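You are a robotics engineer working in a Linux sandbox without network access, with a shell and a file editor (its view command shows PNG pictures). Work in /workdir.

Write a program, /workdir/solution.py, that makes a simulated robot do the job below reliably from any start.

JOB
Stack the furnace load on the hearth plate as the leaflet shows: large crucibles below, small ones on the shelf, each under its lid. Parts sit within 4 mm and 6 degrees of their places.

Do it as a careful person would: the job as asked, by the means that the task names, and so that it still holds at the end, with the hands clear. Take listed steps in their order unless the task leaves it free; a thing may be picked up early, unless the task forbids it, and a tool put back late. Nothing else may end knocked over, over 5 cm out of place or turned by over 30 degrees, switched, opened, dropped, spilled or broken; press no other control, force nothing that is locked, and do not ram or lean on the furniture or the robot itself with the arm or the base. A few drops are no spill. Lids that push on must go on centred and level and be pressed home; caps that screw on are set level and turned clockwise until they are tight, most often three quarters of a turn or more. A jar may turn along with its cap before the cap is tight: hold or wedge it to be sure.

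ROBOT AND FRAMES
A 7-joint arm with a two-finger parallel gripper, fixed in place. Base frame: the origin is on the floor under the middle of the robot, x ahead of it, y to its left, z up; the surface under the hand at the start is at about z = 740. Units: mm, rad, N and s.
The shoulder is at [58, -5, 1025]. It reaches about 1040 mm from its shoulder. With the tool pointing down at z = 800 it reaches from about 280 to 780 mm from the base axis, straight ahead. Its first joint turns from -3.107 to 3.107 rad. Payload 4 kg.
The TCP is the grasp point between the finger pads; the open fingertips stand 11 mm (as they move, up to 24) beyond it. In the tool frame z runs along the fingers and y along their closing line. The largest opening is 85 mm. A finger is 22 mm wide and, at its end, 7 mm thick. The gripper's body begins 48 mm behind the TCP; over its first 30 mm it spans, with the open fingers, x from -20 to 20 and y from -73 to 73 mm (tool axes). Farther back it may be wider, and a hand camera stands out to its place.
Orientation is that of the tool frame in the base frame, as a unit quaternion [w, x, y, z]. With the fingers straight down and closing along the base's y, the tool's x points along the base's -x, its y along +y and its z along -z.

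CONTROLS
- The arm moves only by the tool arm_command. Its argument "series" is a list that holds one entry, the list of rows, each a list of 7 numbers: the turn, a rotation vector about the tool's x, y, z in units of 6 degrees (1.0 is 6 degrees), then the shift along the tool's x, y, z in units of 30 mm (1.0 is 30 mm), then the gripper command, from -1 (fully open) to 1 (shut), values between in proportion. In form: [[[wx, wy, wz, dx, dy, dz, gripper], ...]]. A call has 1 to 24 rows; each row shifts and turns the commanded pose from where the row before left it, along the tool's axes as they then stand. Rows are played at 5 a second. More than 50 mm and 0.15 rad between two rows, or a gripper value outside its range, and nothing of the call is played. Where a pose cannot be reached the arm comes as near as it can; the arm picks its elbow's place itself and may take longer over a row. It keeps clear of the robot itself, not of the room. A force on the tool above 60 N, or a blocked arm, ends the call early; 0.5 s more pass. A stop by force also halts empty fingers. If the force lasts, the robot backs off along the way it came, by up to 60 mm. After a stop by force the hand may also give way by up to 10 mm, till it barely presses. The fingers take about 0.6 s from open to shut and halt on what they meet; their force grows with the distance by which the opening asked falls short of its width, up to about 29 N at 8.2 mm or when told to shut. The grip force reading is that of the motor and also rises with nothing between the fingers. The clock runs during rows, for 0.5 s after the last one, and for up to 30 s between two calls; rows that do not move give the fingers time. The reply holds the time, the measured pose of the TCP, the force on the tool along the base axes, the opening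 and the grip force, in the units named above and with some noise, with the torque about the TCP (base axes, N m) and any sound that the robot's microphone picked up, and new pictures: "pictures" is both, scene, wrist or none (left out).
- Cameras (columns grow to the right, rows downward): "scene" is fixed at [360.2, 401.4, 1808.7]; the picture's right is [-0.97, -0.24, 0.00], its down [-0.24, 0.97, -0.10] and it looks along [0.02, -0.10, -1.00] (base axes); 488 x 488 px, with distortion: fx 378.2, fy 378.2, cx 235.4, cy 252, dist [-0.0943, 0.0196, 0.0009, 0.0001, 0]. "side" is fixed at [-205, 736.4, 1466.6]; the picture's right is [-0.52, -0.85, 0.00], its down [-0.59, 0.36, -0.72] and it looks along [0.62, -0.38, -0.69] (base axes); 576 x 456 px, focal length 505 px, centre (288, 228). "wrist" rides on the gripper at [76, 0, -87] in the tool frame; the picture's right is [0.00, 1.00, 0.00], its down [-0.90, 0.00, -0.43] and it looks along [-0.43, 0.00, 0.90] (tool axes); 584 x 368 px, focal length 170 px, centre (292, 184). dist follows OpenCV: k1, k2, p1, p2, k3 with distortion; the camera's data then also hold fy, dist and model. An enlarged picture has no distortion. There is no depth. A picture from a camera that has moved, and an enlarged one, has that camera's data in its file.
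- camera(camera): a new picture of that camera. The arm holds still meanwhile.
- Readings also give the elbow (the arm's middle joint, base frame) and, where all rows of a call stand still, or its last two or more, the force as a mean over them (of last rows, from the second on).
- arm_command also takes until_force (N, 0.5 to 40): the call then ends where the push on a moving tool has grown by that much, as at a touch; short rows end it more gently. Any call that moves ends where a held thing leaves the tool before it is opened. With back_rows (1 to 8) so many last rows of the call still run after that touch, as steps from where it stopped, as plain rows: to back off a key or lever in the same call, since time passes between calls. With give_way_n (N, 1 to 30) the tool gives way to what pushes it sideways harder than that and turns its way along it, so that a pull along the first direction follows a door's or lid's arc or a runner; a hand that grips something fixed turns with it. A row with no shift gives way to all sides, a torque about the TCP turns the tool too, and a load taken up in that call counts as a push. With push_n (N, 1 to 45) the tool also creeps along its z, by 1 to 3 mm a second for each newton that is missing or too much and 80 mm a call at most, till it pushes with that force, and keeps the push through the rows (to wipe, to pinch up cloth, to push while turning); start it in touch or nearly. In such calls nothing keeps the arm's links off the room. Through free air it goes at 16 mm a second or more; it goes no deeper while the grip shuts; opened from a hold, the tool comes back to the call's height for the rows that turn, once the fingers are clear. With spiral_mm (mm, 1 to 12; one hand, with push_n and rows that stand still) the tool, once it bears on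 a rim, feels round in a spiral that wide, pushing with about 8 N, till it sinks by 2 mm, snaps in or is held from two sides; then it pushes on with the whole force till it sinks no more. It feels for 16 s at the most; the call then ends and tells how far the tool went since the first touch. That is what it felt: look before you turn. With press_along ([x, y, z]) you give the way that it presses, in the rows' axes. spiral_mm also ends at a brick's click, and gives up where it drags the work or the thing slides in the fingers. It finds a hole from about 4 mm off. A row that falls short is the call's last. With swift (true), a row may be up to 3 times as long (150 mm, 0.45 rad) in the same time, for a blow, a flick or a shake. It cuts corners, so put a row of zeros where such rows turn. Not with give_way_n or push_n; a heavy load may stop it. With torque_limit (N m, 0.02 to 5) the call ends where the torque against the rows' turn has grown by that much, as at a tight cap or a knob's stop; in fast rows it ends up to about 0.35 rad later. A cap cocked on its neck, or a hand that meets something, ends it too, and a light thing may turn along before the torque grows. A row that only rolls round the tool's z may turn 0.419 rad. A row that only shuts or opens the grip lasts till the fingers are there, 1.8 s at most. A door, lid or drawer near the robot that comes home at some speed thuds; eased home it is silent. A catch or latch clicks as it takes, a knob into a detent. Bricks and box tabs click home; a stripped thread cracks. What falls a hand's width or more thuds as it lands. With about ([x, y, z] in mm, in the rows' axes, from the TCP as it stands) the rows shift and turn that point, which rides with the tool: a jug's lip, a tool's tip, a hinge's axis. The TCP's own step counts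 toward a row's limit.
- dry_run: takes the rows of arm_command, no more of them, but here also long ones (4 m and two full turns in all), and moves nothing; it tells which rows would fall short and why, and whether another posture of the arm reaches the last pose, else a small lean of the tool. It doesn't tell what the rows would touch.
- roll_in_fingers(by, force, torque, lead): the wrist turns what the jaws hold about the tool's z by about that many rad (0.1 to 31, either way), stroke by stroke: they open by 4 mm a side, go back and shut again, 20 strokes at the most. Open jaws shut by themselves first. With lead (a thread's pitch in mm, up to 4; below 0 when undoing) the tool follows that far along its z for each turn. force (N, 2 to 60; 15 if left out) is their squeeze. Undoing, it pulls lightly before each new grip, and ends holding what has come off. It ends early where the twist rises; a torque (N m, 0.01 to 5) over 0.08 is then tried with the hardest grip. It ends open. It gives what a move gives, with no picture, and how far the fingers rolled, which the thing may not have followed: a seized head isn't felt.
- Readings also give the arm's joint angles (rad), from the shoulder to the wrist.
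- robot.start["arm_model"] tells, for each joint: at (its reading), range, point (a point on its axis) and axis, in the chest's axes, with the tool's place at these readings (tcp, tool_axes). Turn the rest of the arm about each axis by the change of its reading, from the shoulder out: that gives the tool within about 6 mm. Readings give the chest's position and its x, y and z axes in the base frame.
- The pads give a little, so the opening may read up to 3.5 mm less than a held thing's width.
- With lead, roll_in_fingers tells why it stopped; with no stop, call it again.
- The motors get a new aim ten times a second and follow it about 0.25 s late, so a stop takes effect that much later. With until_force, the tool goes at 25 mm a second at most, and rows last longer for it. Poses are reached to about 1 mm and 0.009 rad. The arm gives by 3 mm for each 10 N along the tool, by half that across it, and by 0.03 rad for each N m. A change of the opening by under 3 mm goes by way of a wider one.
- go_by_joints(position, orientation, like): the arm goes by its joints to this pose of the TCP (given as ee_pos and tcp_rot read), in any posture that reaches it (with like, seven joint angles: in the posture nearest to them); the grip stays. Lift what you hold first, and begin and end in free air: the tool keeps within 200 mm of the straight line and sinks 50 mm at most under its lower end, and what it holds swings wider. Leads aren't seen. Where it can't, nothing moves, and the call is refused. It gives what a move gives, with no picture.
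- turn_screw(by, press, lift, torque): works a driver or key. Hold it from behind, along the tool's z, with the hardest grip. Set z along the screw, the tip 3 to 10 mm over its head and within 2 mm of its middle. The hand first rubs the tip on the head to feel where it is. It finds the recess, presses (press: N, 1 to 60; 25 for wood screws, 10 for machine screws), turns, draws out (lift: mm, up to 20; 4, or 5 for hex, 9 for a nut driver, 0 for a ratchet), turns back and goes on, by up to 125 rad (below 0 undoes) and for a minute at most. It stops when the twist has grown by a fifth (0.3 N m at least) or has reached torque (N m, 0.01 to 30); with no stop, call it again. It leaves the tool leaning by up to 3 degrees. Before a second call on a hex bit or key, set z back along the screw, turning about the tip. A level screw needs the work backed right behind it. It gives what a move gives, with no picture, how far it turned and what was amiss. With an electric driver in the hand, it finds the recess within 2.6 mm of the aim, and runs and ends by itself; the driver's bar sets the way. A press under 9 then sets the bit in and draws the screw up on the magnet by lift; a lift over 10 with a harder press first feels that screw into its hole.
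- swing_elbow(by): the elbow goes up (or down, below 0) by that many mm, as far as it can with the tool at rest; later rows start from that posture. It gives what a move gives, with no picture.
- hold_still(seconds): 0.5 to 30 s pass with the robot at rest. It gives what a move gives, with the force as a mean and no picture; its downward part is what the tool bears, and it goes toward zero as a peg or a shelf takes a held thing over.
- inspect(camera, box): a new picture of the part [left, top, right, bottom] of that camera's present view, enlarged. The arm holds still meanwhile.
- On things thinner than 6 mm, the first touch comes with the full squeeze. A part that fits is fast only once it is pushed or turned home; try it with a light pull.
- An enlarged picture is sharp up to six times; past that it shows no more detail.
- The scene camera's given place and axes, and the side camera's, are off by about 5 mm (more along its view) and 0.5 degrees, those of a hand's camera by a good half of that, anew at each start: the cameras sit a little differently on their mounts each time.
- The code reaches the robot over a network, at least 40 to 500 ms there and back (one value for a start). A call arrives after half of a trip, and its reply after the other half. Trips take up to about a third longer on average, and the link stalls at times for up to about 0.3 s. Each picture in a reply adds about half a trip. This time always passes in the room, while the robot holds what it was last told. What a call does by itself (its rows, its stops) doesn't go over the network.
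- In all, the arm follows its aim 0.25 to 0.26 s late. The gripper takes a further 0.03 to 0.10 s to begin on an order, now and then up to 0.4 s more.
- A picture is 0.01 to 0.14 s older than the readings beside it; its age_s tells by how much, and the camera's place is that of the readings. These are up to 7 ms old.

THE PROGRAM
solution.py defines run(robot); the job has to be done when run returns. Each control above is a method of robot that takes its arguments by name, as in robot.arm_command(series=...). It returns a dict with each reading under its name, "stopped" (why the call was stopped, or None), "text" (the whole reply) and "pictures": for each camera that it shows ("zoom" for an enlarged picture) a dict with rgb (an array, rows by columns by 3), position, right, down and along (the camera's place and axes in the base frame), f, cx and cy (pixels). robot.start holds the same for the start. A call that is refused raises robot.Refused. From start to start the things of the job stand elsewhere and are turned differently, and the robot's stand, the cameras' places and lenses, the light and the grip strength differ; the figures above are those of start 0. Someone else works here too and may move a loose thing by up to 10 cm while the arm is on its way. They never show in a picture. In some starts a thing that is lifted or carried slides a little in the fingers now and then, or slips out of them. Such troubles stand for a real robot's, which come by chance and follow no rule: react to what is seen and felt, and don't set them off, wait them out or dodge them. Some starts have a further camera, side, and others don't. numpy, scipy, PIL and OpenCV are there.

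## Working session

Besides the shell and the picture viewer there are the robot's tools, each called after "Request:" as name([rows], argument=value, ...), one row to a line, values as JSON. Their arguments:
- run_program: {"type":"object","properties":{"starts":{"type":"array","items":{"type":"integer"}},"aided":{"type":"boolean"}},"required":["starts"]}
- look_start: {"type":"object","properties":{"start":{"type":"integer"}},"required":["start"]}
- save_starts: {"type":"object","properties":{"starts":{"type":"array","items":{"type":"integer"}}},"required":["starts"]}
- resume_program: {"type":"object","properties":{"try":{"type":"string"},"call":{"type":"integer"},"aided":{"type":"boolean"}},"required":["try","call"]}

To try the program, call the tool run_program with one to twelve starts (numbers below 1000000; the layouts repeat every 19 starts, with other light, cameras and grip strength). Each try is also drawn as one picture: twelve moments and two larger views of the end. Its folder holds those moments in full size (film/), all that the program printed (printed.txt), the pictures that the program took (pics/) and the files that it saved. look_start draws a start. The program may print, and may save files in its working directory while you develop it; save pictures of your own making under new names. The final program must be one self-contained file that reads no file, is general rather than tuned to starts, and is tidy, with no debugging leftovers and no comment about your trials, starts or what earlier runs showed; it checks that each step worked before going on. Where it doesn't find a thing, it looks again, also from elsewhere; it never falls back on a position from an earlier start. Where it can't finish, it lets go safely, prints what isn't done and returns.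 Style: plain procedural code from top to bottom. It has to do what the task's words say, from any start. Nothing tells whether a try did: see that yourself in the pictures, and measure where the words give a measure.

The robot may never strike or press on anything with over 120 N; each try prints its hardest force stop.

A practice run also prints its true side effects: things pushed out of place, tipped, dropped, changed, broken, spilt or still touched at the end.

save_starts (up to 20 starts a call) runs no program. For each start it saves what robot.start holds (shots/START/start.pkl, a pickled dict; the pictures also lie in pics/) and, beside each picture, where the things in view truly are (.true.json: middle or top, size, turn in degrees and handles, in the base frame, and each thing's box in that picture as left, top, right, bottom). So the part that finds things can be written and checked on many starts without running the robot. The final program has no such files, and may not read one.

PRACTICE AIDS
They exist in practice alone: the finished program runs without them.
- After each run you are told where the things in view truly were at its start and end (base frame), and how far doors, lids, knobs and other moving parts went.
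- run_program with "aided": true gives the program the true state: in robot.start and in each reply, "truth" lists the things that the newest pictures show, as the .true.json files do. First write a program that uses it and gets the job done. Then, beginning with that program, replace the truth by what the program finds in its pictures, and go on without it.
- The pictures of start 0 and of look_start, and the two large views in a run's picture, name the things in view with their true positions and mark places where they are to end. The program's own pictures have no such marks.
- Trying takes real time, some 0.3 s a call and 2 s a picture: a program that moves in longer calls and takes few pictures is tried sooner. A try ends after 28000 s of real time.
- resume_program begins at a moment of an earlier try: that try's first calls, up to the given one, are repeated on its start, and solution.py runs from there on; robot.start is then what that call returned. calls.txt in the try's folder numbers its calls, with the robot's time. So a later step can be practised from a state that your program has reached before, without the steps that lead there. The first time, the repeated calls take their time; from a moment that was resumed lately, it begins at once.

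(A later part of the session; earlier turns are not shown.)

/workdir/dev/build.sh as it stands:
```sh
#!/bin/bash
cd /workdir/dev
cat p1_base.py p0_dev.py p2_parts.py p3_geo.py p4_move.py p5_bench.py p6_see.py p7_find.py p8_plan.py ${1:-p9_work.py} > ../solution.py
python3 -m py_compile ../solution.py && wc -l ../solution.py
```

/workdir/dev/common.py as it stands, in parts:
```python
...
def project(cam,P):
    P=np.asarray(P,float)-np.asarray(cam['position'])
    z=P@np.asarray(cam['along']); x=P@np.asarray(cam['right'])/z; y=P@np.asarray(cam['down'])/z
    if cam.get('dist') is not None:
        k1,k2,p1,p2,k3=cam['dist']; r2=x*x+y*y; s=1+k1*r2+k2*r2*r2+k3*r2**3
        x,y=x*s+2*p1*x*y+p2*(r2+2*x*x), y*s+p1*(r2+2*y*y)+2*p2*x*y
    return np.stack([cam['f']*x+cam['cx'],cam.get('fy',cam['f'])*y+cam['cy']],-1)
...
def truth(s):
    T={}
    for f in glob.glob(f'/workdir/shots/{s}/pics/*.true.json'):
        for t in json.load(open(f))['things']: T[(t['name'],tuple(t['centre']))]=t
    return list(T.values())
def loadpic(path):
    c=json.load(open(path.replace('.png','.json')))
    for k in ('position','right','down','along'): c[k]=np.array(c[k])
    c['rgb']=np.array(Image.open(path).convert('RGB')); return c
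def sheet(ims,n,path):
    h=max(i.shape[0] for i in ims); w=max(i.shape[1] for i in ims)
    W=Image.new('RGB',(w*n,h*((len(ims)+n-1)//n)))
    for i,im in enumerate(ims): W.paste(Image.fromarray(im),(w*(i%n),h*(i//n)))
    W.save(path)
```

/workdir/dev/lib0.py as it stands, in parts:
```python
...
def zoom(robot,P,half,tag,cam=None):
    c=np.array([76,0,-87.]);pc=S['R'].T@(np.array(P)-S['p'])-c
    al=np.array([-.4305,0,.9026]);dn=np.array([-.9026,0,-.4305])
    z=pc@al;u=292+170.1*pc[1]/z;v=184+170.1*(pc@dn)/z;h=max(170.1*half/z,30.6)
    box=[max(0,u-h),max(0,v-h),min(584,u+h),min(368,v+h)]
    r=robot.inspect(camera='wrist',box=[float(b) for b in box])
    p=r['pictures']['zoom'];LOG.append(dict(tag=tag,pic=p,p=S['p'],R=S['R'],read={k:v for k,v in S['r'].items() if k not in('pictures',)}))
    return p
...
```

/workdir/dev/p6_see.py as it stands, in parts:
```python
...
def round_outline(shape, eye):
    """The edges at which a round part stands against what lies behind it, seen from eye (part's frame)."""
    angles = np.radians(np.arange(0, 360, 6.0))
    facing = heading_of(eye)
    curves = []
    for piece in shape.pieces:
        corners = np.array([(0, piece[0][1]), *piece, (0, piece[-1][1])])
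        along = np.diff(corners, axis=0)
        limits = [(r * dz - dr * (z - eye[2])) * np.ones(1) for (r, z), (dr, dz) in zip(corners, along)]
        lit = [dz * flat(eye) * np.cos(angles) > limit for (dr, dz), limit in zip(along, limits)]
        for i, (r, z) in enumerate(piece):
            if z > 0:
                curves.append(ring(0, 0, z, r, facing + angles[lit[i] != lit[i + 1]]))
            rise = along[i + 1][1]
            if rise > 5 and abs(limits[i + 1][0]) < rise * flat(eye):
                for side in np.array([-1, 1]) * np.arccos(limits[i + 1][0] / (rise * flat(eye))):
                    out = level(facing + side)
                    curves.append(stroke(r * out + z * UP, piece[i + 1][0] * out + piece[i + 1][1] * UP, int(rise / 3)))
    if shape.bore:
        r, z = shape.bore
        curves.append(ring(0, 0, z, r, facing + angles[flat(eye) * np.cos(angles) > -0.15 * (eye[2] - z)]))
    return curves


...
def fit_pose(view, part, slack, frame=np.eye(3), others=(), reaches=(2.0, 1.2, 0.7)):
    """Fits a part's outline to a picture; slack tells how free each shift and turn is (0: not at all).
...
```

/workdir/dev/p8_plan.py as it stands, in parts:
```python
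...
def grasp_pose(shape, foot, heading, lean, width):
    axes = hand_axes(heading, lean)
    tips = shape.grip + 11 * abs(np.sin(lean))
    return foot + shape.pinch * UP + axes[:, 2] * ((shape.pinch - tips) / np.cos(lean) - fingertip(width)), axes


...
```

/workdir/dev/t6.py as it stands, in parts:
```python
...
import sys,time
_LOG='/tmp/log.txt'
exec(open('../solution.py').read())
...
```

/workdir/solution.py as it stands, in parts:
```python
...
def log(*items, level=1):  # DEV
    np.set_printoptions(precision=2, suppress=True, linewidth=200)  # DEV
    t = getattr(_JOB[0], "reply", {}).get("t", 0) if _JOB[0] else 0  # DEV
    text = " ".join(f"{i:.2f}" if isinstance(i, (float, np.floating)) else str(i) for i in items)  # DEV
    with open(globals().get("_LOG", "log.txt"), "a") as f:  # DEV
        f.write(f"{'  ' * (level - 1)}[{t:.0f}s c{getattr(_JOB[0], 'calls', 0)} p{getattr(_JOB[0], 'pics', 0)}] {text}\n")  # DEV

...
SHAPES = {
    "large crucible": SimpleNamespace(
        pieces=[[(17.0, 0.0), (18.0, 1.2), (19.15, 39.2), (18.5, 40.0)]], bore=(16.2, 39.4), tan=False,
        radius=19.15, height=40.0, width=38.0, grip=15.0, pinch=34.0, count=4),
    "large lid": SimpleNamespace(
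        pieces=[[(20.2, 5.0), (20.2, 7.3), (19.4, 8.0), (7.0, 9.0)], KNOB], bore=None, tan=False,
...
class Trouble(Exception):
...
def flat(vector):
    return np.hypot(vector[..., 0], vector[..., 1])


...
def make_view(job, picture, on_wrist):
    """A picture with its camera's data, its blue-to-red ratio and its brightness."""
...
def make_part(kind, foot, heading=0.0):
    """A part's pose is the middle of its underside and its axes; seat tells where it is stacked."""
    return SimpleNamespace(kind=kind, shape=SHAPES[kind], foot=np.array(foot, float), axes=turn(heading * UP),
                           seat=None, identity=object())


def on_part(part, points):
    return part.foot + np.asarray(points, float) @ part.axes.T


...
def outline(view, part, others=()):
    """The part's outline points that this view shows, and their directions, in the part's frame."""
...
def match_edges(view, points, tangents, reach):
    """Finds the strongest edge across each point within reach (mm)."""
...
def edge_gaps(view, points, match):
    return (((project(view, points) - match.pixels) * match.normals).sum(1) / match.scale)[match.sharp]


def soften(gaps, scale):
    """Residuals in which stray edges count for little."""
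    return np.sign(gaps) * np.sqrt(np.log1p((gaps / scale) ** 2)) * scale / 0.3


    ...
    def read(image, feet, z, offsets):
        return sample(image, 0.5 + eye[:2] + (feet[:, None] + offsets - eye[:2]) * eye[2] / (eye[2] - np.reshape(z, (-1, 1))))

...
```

View /tmp/a.png

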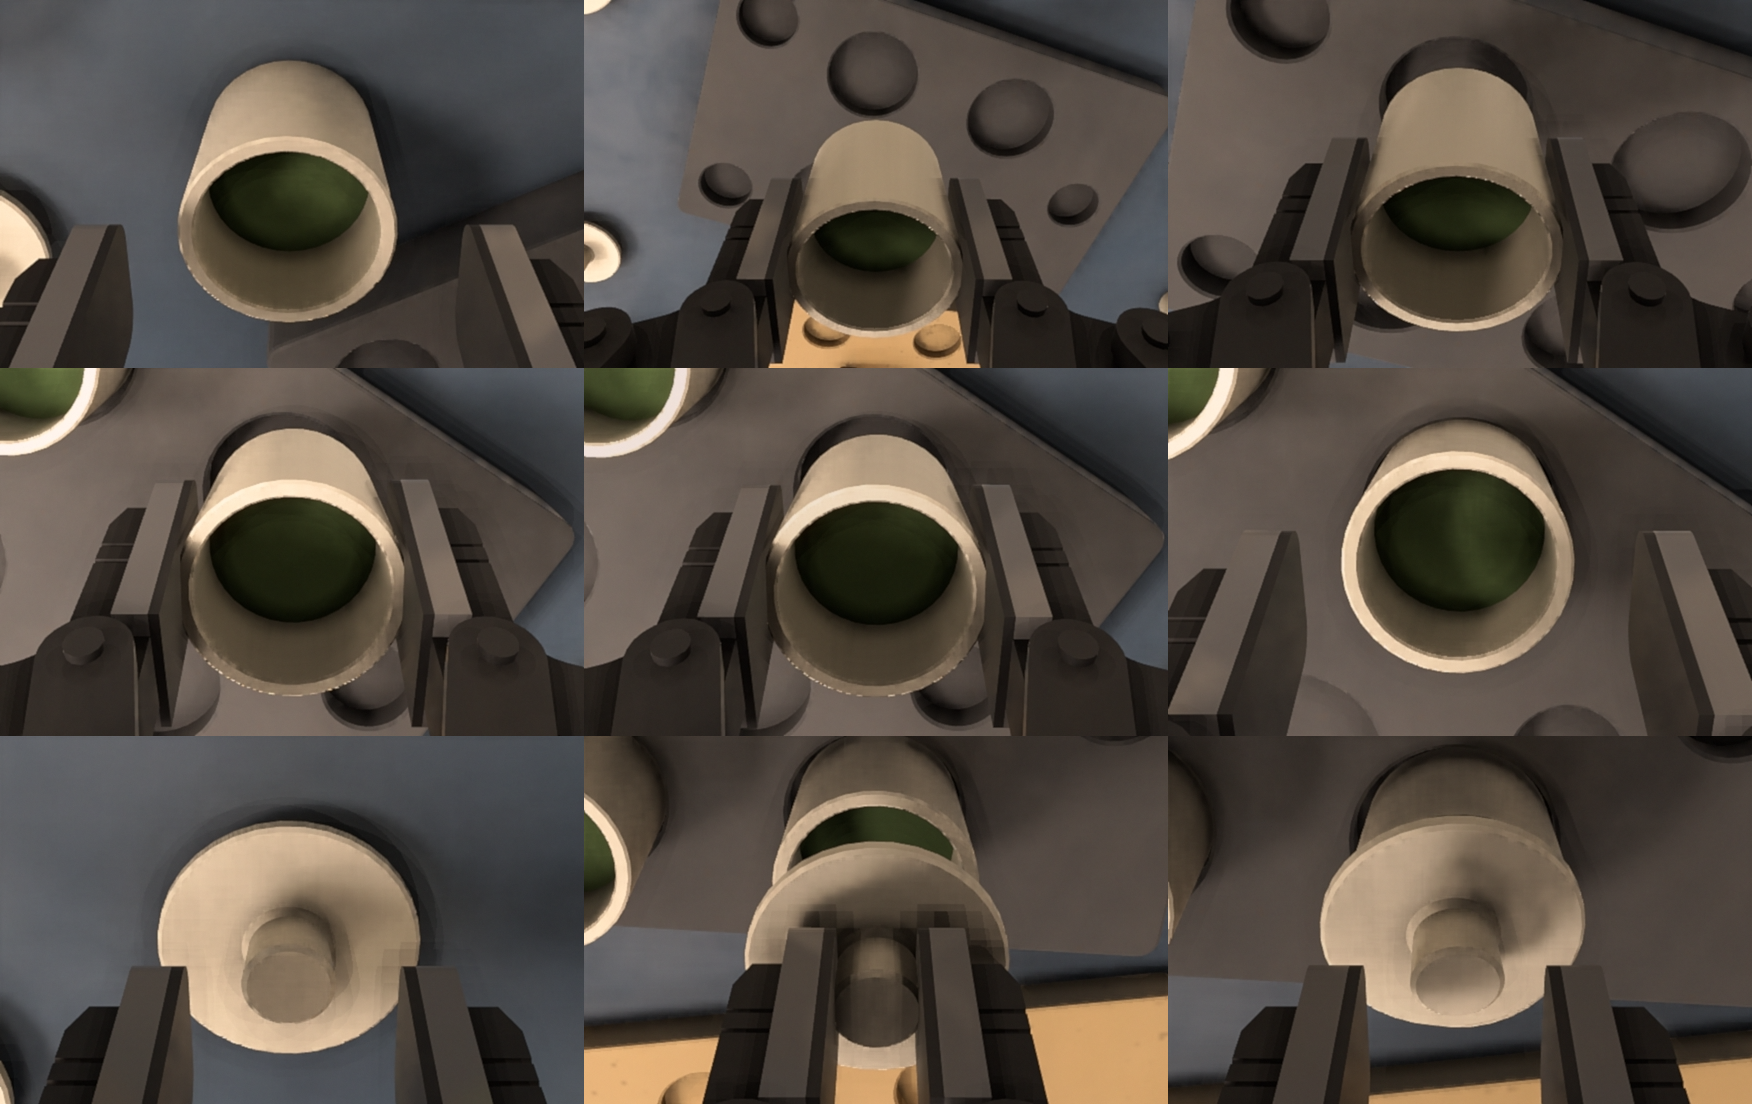

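```bash
cd /workdir/dev; python3 -c "
import common
for t in common.truth(5): print(t['name'],t.get('size'))" | sort -u
cat > g1.py <<'EOF'
import sys,glob,re
_LOG='/tmp/log.txt'
exec(open('../solution.py').read())
import common
np.set_printoptions(precision=2,suppress=True,linewidth=160)
def vec(s): return np.array(s.split(),float)
data={}
for run in sys.argv[1:]:
    files=sorted(glob.glob(f'../runs/{run}/pics/*zoom.png'))
    plan=None
    for line in open(f'../runs/{run}/log.txt'):
        m=re.search(r'calibrated \[(.*?)\]',line)
        if m: mount=vec(m[1])
        m=re.search(r'PLAN (.*?) \[(.*?)\]',line)
        if m: plan=(m[1],vec(m[2]))
        m=re.search(r'p(\d+)\] locate (.*?) \[(.*?)\] (\S+)',line)
        if m and plan:
            if float(m[4])>.55 and plan[0]!='shelf':
                job=SimpleNamespace(mount=mount,opening=SHAPES[plan[0]].width+14)
                f=plan[1]+vec(m[3]);f[2]=plan[1][2]
                data.setdefault(plan[0],[]).append((make_view(job,common.loadpic(files[int(m[1])-1]),True),make_part(plan[0],f)))
            plan=None
ims=[]
for kind,items in data.items():
    sh=SHAPES[kind]
    for it in range(4):
        corners=np.array([c for p in sh.pieces for c in p]+([sh.bore] if sh.bore else []))
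        obs=[]
        for v,p in items:
            l,t=outline(v,p);m=match_edges(v,on_part(p,l),t,(1.2,.8,.5,.4)[it])
            rz=np.column_stack([flat(l),l[:,2]]);W=np.zeros((len(l),len(corners)))
            for i,q in enumerate(rz):
                d=np.linalg.norm(corners-q,axis=1)
                if d.min()<1e-6: W[i,d.argmin()]=1
                else:
                    j=[j for j in range(len(corners)-1) if corners[j,1]<q[1]<corners[j+1,1] and corners[j+1,1]-corners[j,1]>5][0]
                    s=(q[1]-corners[j,1])/(corners[j+1,1]-corners[j,1]);W[i,j]=1-s;W[i,j+1]=s
            obs.append((v,p,l,m,W))
        n=len(corners)
        def res(x,raw=False):
            d=x[:2*n].reshape(n,2);out=[]
            for k,(v,p,l,m,W) in enumerate(obs):
                e=W@d;L=l+np.column_stack([l[:,:2]/flat(l)[:,None]*e[:,:1],e[:,1]])
                out.append(edge_gaps(v,p.foot+np.r_[x[2*n+2*k:2*n+2*k+2],0]+L,m))
            g=np.concatenate(out)
            if raw: return g
            top=corners[:,1]>=sh.height-1e-6
            return np.r_[soften(g,.1)*3,x[:2*n]/.3,d[top,1]*100]
        x=least_squares(res,np.zeros(2*n+2*len(obs))).x
        new=corners+x[:2*n].reshape(n,2);k=0
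        for pc in range(len(sh.pieces)):
            sh.pieces[pc]=[tuple(c) for c in new[k:k+len(sh.pieces[pc])]];k+=len(sh.pieces[pc])
        if sh.bore: sh.bore=tuple(new[-1])
        for k,(v,p) in enumerate(items): p.foot=p.foot+np.r_[x[2*n+2*k:2*n+2*k+2],0]
    g=res(x,True)
    print(kind,len(items),new.round(2).tolist(),'n',sum(o[4] .sum(0) for o in obs).round(),'mad',np.median(abs(g)).round(3),'in .2',(abs(g)<.2).mean().round(2))
    v,p=items[0];im=cv2.resize(v.rgb.astype(np.uint8),None,fx=2,fy=2,interpolation=cv2.INTER_CUBIC)
    for a,b in project(v,on_part(p,outline(v,p)[0]))*2: cv2.circle(im,(int(a),int(b)),1,(255,0,255),-1)
    ims.append(im[60:700,300:870])
common.sheet(ims,3,'/tmp/a.png')
EOF
python3 g1.py 006_start5; python3 g1.py 006_start9
```

```text
furnace shelf [190.0, 114.0, 28.0]
hearth plate [200.0, 128.0, 20.0]
large crucible [38.0, 37.0, 40.0]
large crucible lid [40.0, 40.0, 20.0]
shelf prop [22.0, 22.0, 84.0]
small crucible [28.0, 26.0, 36.0]
small crucible lid [30.0, 30.0, 20.0]
large crucible 4 [[17.0, 0.0], [17.64, 2.27], [18.98, 39.52], [18.71, 40.01], [16.1, 39.57]] n [  0. 111. 151.  41. 142.] mad 0.057 in .2 0.91
large lid 4 [[20.1, 5.43], [20.13, 7.54], [19.4, 8.0], [7.0, 9.0], [6.22, 9.52], [6.83, 18.32], [5.6, 19.95]] n [100.  85.   0.   0. 116. 140.   0.] mad 0.027 in .2 0.93
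prop 3 [[10.0, 0.0], [11.06, 1.25], [11.03, 73.53], [10.2, 74.0], [4.98, 74.29], [4.94, 81.75], [3.3, 84.0]] n [  0. 153. 171.   0.  93.  99.   0.] mad 0.031 in .2 0.92
small crucible 4 [[11.6, 0.0], [12.47, 1.44], [13.84, 35.12], [13.1, 36.0], [10.96, 35.22]] n [  0. 144. 184.   0. 140.] mad 0.023 in .2 0.94
small lid 4 [[14.94, 4.89], [14.96, 6.95], [14.1, 8.0], [7.0, 9.0], [6.32, 9.82], [6.75, 18.66], [5.8, 20.0]] n [106. 123.   0.   0. 116. 140.   0.] mad 0.037 in .2 0.84
large crucible 4 [[17.0, 0.0], [17.67, 1.94], [19.01, 39.42], [18.37, 40.0], [16.18, 39.49]] n [  0. 133. 190.   0. 140.] mad 0.043 in .2 0.92
large lid 4 [[20.12, 5.41], [20.16, 7.49], [19.4, 8.0], [7.0, 9.0], [6.22, 9.47], [6.84, 18.32], [5.62, 19.96]] n [ 98.  85.   0.   0. 114. 142.   0.] mad 0.03 in .2 0.9
prop 3 [[10.0, 0.0], [11.1, 1.23], [11.02, 73.59], [10.2, 74.0], [4.93, 73.43], [4.92, 81.72], [3.3, 84.0]] n [  0. 131. 193.   0.  87. 105.   0.] mad 0.042 in .2 0.9
small crucible 4 [[11.6, 0.0], [12.43, 1.51], [13.86, 35.25], [13.1, 36.0], [10.97, 35.36]] n [  0. 144. 184.   0. 140.] mad 0.024 in .2 0.97
small lid 4 [[14.77, 4.75], [14.95, 7.25], [14.1, 8.0], [7.0, 9.0], [6.37, 10.24], [6.84, 18.21], [5.99, 19.96]] n [ 98. 131.   0.   0. 114.  70.  72.] mad 0.04 in .2 0.85
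```

View /tmp/a.png

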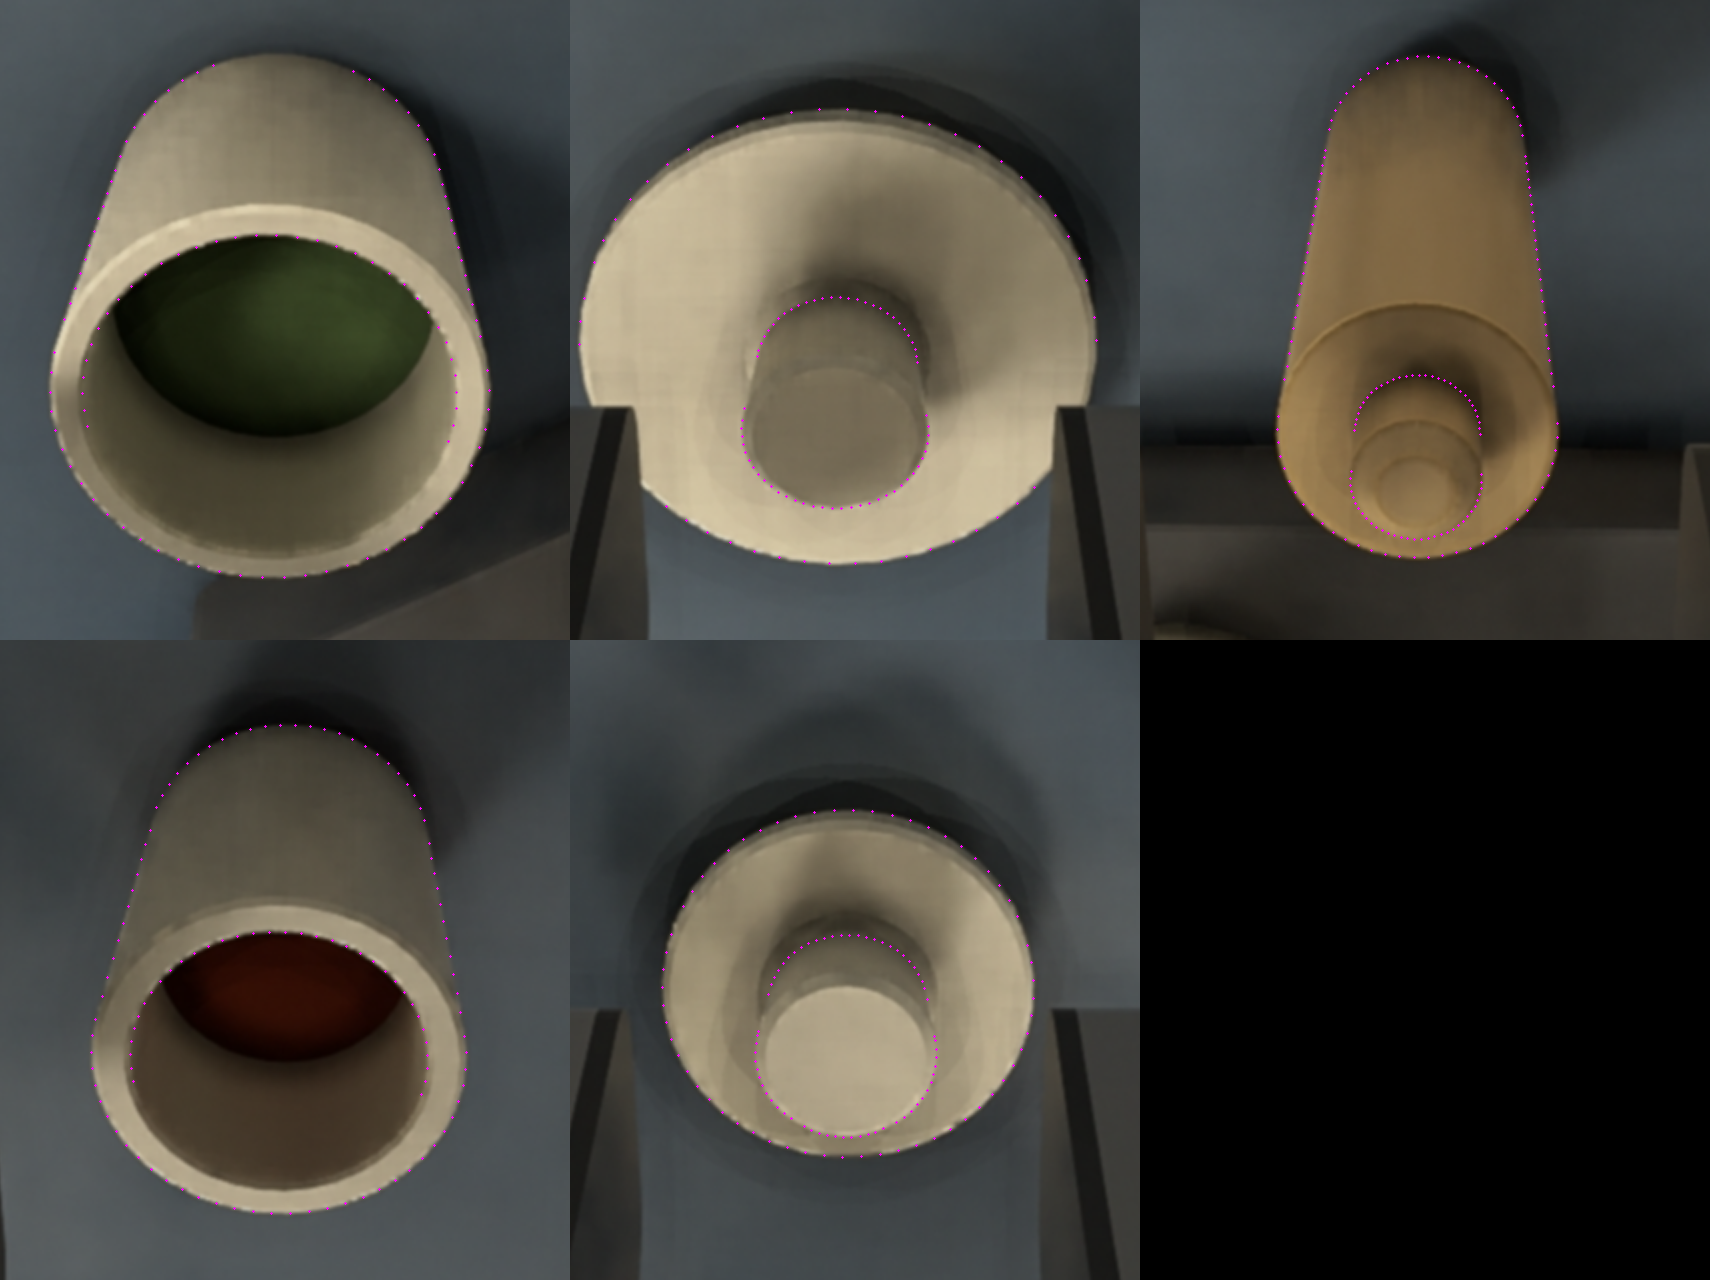

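```bash
cd /workdir/runs/006_start9; grep "calibrated\|PLAN\|load\|down\|seated\|gone" log.txt | sed 's/stopped in row.*/STOP/; s/merits.*//; s/\[[0-9]*s c[0-9]* /[/' | awk '/PLAN large lid/{p=1} /PLAN prop/{p=0} /PLAN small lid/{p=1} p||/calib/' | cut -c1-100
```

```text
[p14] calibrated [ 2.56 -2.93 -6.26  2.68 -3.7   0.54] [525.52 377.83 740.33] 3.96
[p49] PLAN large lid [282.11 487.39 740.33] lean 0.00 
  [p52] load [-2.35 -0.06  1.01] tilt [-0.41 -0.12 -0.  ] y -0.06 0.91
  [p53] load [-0.59 -0.08  0.44] tilt [ 1.12 -0.02 -0.  ] y -0.14 0.98
  [p53] down [ 0.18  1.1  -0.38] [0.2 0.1 3.3] None
[p54] seated large lid [ 0.72 -0.71 -1.65] tilt [-1.2   1.69] 0.58
[p67] PLAN large lid [221.98 418.23 740.33] lean 0.00 
  [p70] load [-1.06 -0.08  0.91] tilt [ 1.34  0.13 -0.  ] y -0.08 0.94
  [p71] load [-0.27 -0.02  0.13] tilt [ 1.53  0.03 -0.  ] y -0.10 0.93
  [p71] down [ 0.05  0.65 -0.  ] [-0.2  0.5  0.4] STOP
[p72] seated large lid [-1.87 -1.51 -2.39] tilt [ 0.96 -0.69] 0.70
[p72] PLAN large lid [472.08 558.16 740.33] lean 0.12 
  [p75] load [-1.57 -0.18 -0.14] tilt [ 8.23  0.23 -0.  ] y -0.18 0.98
  [p76] load [-0.02  0.   -0.15] tilt [ 8.55  0.23 -0.  ] y -0.17 0.89
  [p76] down [ 0.29  0.89 -0.19] [0.1 0.  0.2] STOP
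[p77] seated large lid [-0.67 -0.69 -1.37] tilt [0.34 1.92] 0.69
[p77] PLAN large lid [332.69 408.58 740.33] lean 0.00 
  [p80] load [-1.14 -0.24  1.24] tilt [ 1.26  0.1  -0.  ] y -0.24 0.97
  [p81] load [-0.26 -0.    0.37] tilt [ 1.55  0.23 -0.  ] y -0.24 0.94
  [p81] down [0.44 0.87 0.15] [0.6 0.2 0.8] STOP
[p82] seated large lid [-0.48 -0.17 -0.68] tilt [ 0.94 -1.89] 0.49
[p123] PLAN small lid [695.69 308.25 740.33] lean 0.12 
  [p126] load [-0.97 -0.12  1.13] tilt [ 8.45  0.02 -0.  ] y -0.12 0.93
  [p127] load [-0.21  0.    0.27] tilt [ 8.66  0.02 -0.  ] y -0.12 0.93
  [p127] down [-0.97  0.87 -3.06] [ 0.  -0.1 -1. ] None
[p128] seated small lid [-0.8   1.37 -2.66] tilt [-1.13 -0.89] 0.53
[p128] PLAN small lid [558.08  87.55 740.33] lean 0.00 
  [p131] load [-1.27 -0.02  1.56] tilt [ 2.57  0.11 -0.  ] y -0.02 0.93
  [p132] load [-0.19 -0.02  0.3 ] tilt [ 2.65  0.11 -0.  ] y -0.04 0.95
  [p132] down [1.13 0.54 1.86] [-0.1  0.1  0.7] STOP
  [p133] load [-0.07  0.03  0.04] tilt [ 3.1   0.21 -0.  ] y -0.05 0.92
  [p133] down [0.71 1.05 1.62] [ 0.7 -0.3  0.6] STOP
[p134] seated small lid [-0.25 -0.4   1.18] tilt [-3.06 -1.02] 0.57
[p134] PLAN small lid [626.36  12.33 740.33] lean 0.00 
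  [p137] load [-1.82 -0.27  1.33] tilt [ 2.93  0.35 -0.  ] y -0.27 0.93
  [p138] load [-0.11  0.06  0.02] tilt [ 3.29  0.37 -0.  ] y -0.21 0.92
  [p138] down [1.56 0.58 1.02] [ 0.5 -0.9  1. ] STOP
[p139] seated small lid [-1.58 -0.48 -1.51] tilt [-2.61 -1.27] 0.67
[p139] PLAN small lid [580.15 -12.38 740.33] lean 0.00 
  [p142] load [-1.55 -0.19  1.42] tilt [ 3.12  0.12 -0.  ] y -0.19 0.93
  [p143] load [-0.29 -0.02  0.35] tilt [ 3.34  0.17 -0.  ] y -0.22 0.93
  [p143] down [0.67 0.2  1.48] [-0.5 -0.8  1.1] STOP
[p144] seated small lid [-0.92 -0.89 -1.42] tilt [-2.25 -1.69] 0.65
```

```bash
cd /workdir/dev; python3 - <<'EOF'
s=open('p6_see.py').read()
s=s.replace("""        for i, (r, z) in enumerate(piece):
            if z > 0:
""","""        for i, (r, z) in enumerate(piece):
            if i or (z > 0 and piece is shape.pieces[0]):
""")
open('p6_see.py','w').write(s)
s=open('g1.py').read()
s=s.replace("""        m=re.search(r'p(\\d+)\\] locate""","""        m=re.search(r'PLAN (.*?) \\[.*lean (\\S+)',line)
        if m: kind0,lean=m[1],float(m[2])
        m=re.search(r'grip at \\[(.*?)\\]',line)
        if m: err=vec(m[1]);first=2
        m=re.search(r'width (\\S+)',line)
        if m: wd=float(m[1])
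        m=re.search(r'p(\\d+)\\] load \\[(.*?)\\]',line)
        if m and first and kind0!='shelf':
            first-=1
            job=SimpleNamespace(mount=mount,opening=wd)
            v=make_view(job,common.loadpic(files[int(m[1])-1]),True)
            tcp,ax=grasp_pose(SHAPES[kind0],np.zeros(3),0,lean,SHAPES[kind0].width)
            p=make_part(kind0,v.tcp+v.tool_axes@(-tcp@ax-err));p.axes=v.tool_axes@ax.T
            if abs(vec(m[2])[2])<2.5:
                p.held=p.foot.copy();p=fit_pose(v,p,(2,1,.01,0,0,0))[0];data[kind0].append((v,p))
            else: first=0
        m=re.search(r'p(\\d+)\\] locate""")
s=s.replace("p.foot+np.r_[x[2*n+2*k:2*n+2*k+2],0]+L","p.foot+x[2*n+3*k:2*n+3*k+3]+L@p.axes.T")
s=s.replace("d[top,1]*100]","d[top,1]*100,[(p.foot[2]+x[2*n+3*k+2]-p.held[2])/.3 if hasattr(p,'held') else x[2*n+3*k+2]/.05 for k,(v,p) in enumerate(items)],[(corners[0,1]+d[0,1]-6)*100*('lid' in kind)]]")
s=s.replace("2*n+2*len(obs)","2*n+3*len(obs)").replace("p.foot=p.foot+np.r_[x[2*n+2*k:2*n+2*k+2],0]","p.foot=p.foot+x[2*n+3*k:2*n+3*k+3]")
s=s.replace("    v,p=items[0];","    print('   held dz',np.array([p.foot[2]-p.held[2] for v,p in items if hasattr(p,'held')]))\n    v,p=items[-1];")
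s=s.replace("    sh=SHAPES[kind]\n","    sh=SHAPES[kind]\n    if 'lid' in kind: r=sh.radius-.15;sh.pieces=[[(r,6),(r,8.2),(r-.8,9),(7,9.5)],[(6.3,9.5),(6.8,18.6),(5.8,20)]]\n")
open('g2.py','w').write(s)
EOF
./build.sh; python3 g2.py 006_start5 006_start9
```

```text
1161 ../solution.py
large crucible 20 [[17.0, 0.0], [17.57, 2.51], [18.91, 40.07], [18.79, 40.19], [16.09, 40.08]] n [  0. 437. 674. 126. 686.] mad 0.068 in .2 0.8
   held dz [ 0.    0.29 -0.35  0.4   0.32 -0.37  0.6   0.59 -0.18 -0.12  0.28  0.54]
large lid 24 [[20.04, 6.0], [20.07, 8.07], [19.21, 8.93], [7.0, 9.5], [6.15, 9.38], [6.82, 18.82], [5.67, 20.16]] n [594. 401.   3.   0.  30. 616.   0.] mad 0.057 in .2 0.74
   held dz [ 0.61  0.48 -0.47 -0.7   0.08 -0.06 -0.01 -0.01  0.07  0.04  0.22  0.49  0.25  0.44  0.25  0.26]
prop 18 [[10.0, 0.0], [11.11, 1.46], [11.04, 73.45], [10.2, 74.0], [4.9, 73.94], [4.98, 81.46], [2.3, 84.24]] n [  0. 731. 716.   0.  36. 490.  52.] mad 0.072 in .2 0.79
   held dz [-0.04  0.36 -0.32 -0.1  -0.5  -0.39  0.5   0.4  -0.72 -0.49 -0.06  0.01]
small crucible 22 [[11.6, 0.0], [12.41, 1.33], [13.84, 35.18], [13.29, 35.82], [10.98, 35.32]] n [  0. 742. 584. 140. 746.] mad 0.049 in .2 0.85
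   held dz [ 0.33  0.31 -0.    0.05 -0.94 -1.    0.6   0.52  0.26  0.19 -0.77 -0.6   0.08  0.18]
small lid 24 [[14.75, 6.0], [14.82, 8.25], [13.95, 9.0], [7.0, 9.5], [6.14, 9.42], [6.79, 19.03], [5.89, 20.0]] n [488. 388.   0.   0.  34. 624.   0.] mad 0.054 in .2 0.74
   held dz [ 0.15  0.11 -0.11 -0.26  0.02 -0.22 -0.42 -0.4   0.1  -0.01 -0.31 -0.17 -0.02  0.28  0.02  0.19]
```

```bash
cd /workdir/dev; cat > s1.py <<'EOF'
import re,sys,numpy as np
np.set_printoptions(precision=2,suppress=True)
P={};D=[]
for run in sys.argv[1:]:
    prev=None
    for line in open(f'../runs/{run}/log.txt'):
        m=re.search(r'miss (\S+) \[(.*?)\]',line)
        if m:
            v=np.array(m[2].split(),float);h=float(m[1])
            if prev is not None and h<prev[0]: P.setdefault(h,[]).append((prev[1],v))
            prev=(h,v)
        m=re.search(r'down \[(.*?)\]',line)
        if m: D.append((prev[1],np.array(m[1].split(),float)));prev=None
for h,L in list(P.items())+[('down',D)]:
    a=np.array([x[0][:2] for x in L]);b=np.array([x[1][:2] for x in L])
    print(h,len(L),'rms before',np.sqrt((a**2).sum(1).mean()).round(2),'after',np.sqrt((b**2).sum(1).mean()).round(2),'slope',((a*b).sum()/(a*a).sum()).round(2),'mean',b.mean(0))
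EOF
python3 s1.py 006_start5; python3 s1.py 006_start9; sed -n 44,53p ../runs/006_start5/calls.txt | cut -c1-200
```

```text
5.0 22 rms before 2.04 after 0.95 slope -0.11 mean [-0.1   0.03]
3.0 22 rms before 0.95 after 0.85 slope -0.16 mean [0.12 0.28]
2.0 22 rms before 0.85 after 0.87 slope -0.04 mean [-0.12 -0.08]
1.5 19 rms before 0.93 after 0.77 slope -0.38 mean [-0.1   0.03]
1.2 18 rms before 0.79 after 0.82 slope -0.04 mean [0.08 0.07]
down 22 rms before 0.75 after 1.18 slope 0.02 mean [0.31 0.32]
5.0 24 rms before 1.6 after 0.75 slope -0.16 mean [ 0.06 -0.08]
3.0 24 rms before 0.75 after 0.82 slope -0.41 mean [-0.08  0.09]
2.0 24 rms before 0.82 after 0.72 slope -0.33 mean [ 0.03 -0.03]
1.5 16 rms before 0.87 after 0.71 slope -0.49 mean [-0.    0.16]
1.2 15 rms before 0.73 after 0.79 slope -0.48 mean [ 0.04 -0.07]
down 24 rms before 0.64 after 0.98 slope 0.19 mean [0.14 0.15]
44 71.8 s hold_still
45 72.6 s arm_command
46 73.4 s arm_command
47 74.1 s arm_command
48 74.9 s arm_command
49 75.7 s arm_command
50 76.5 s arm_command
51 79.2 s arm_command
52 80.4 s arm_command
53 82.1 s arm_command
```

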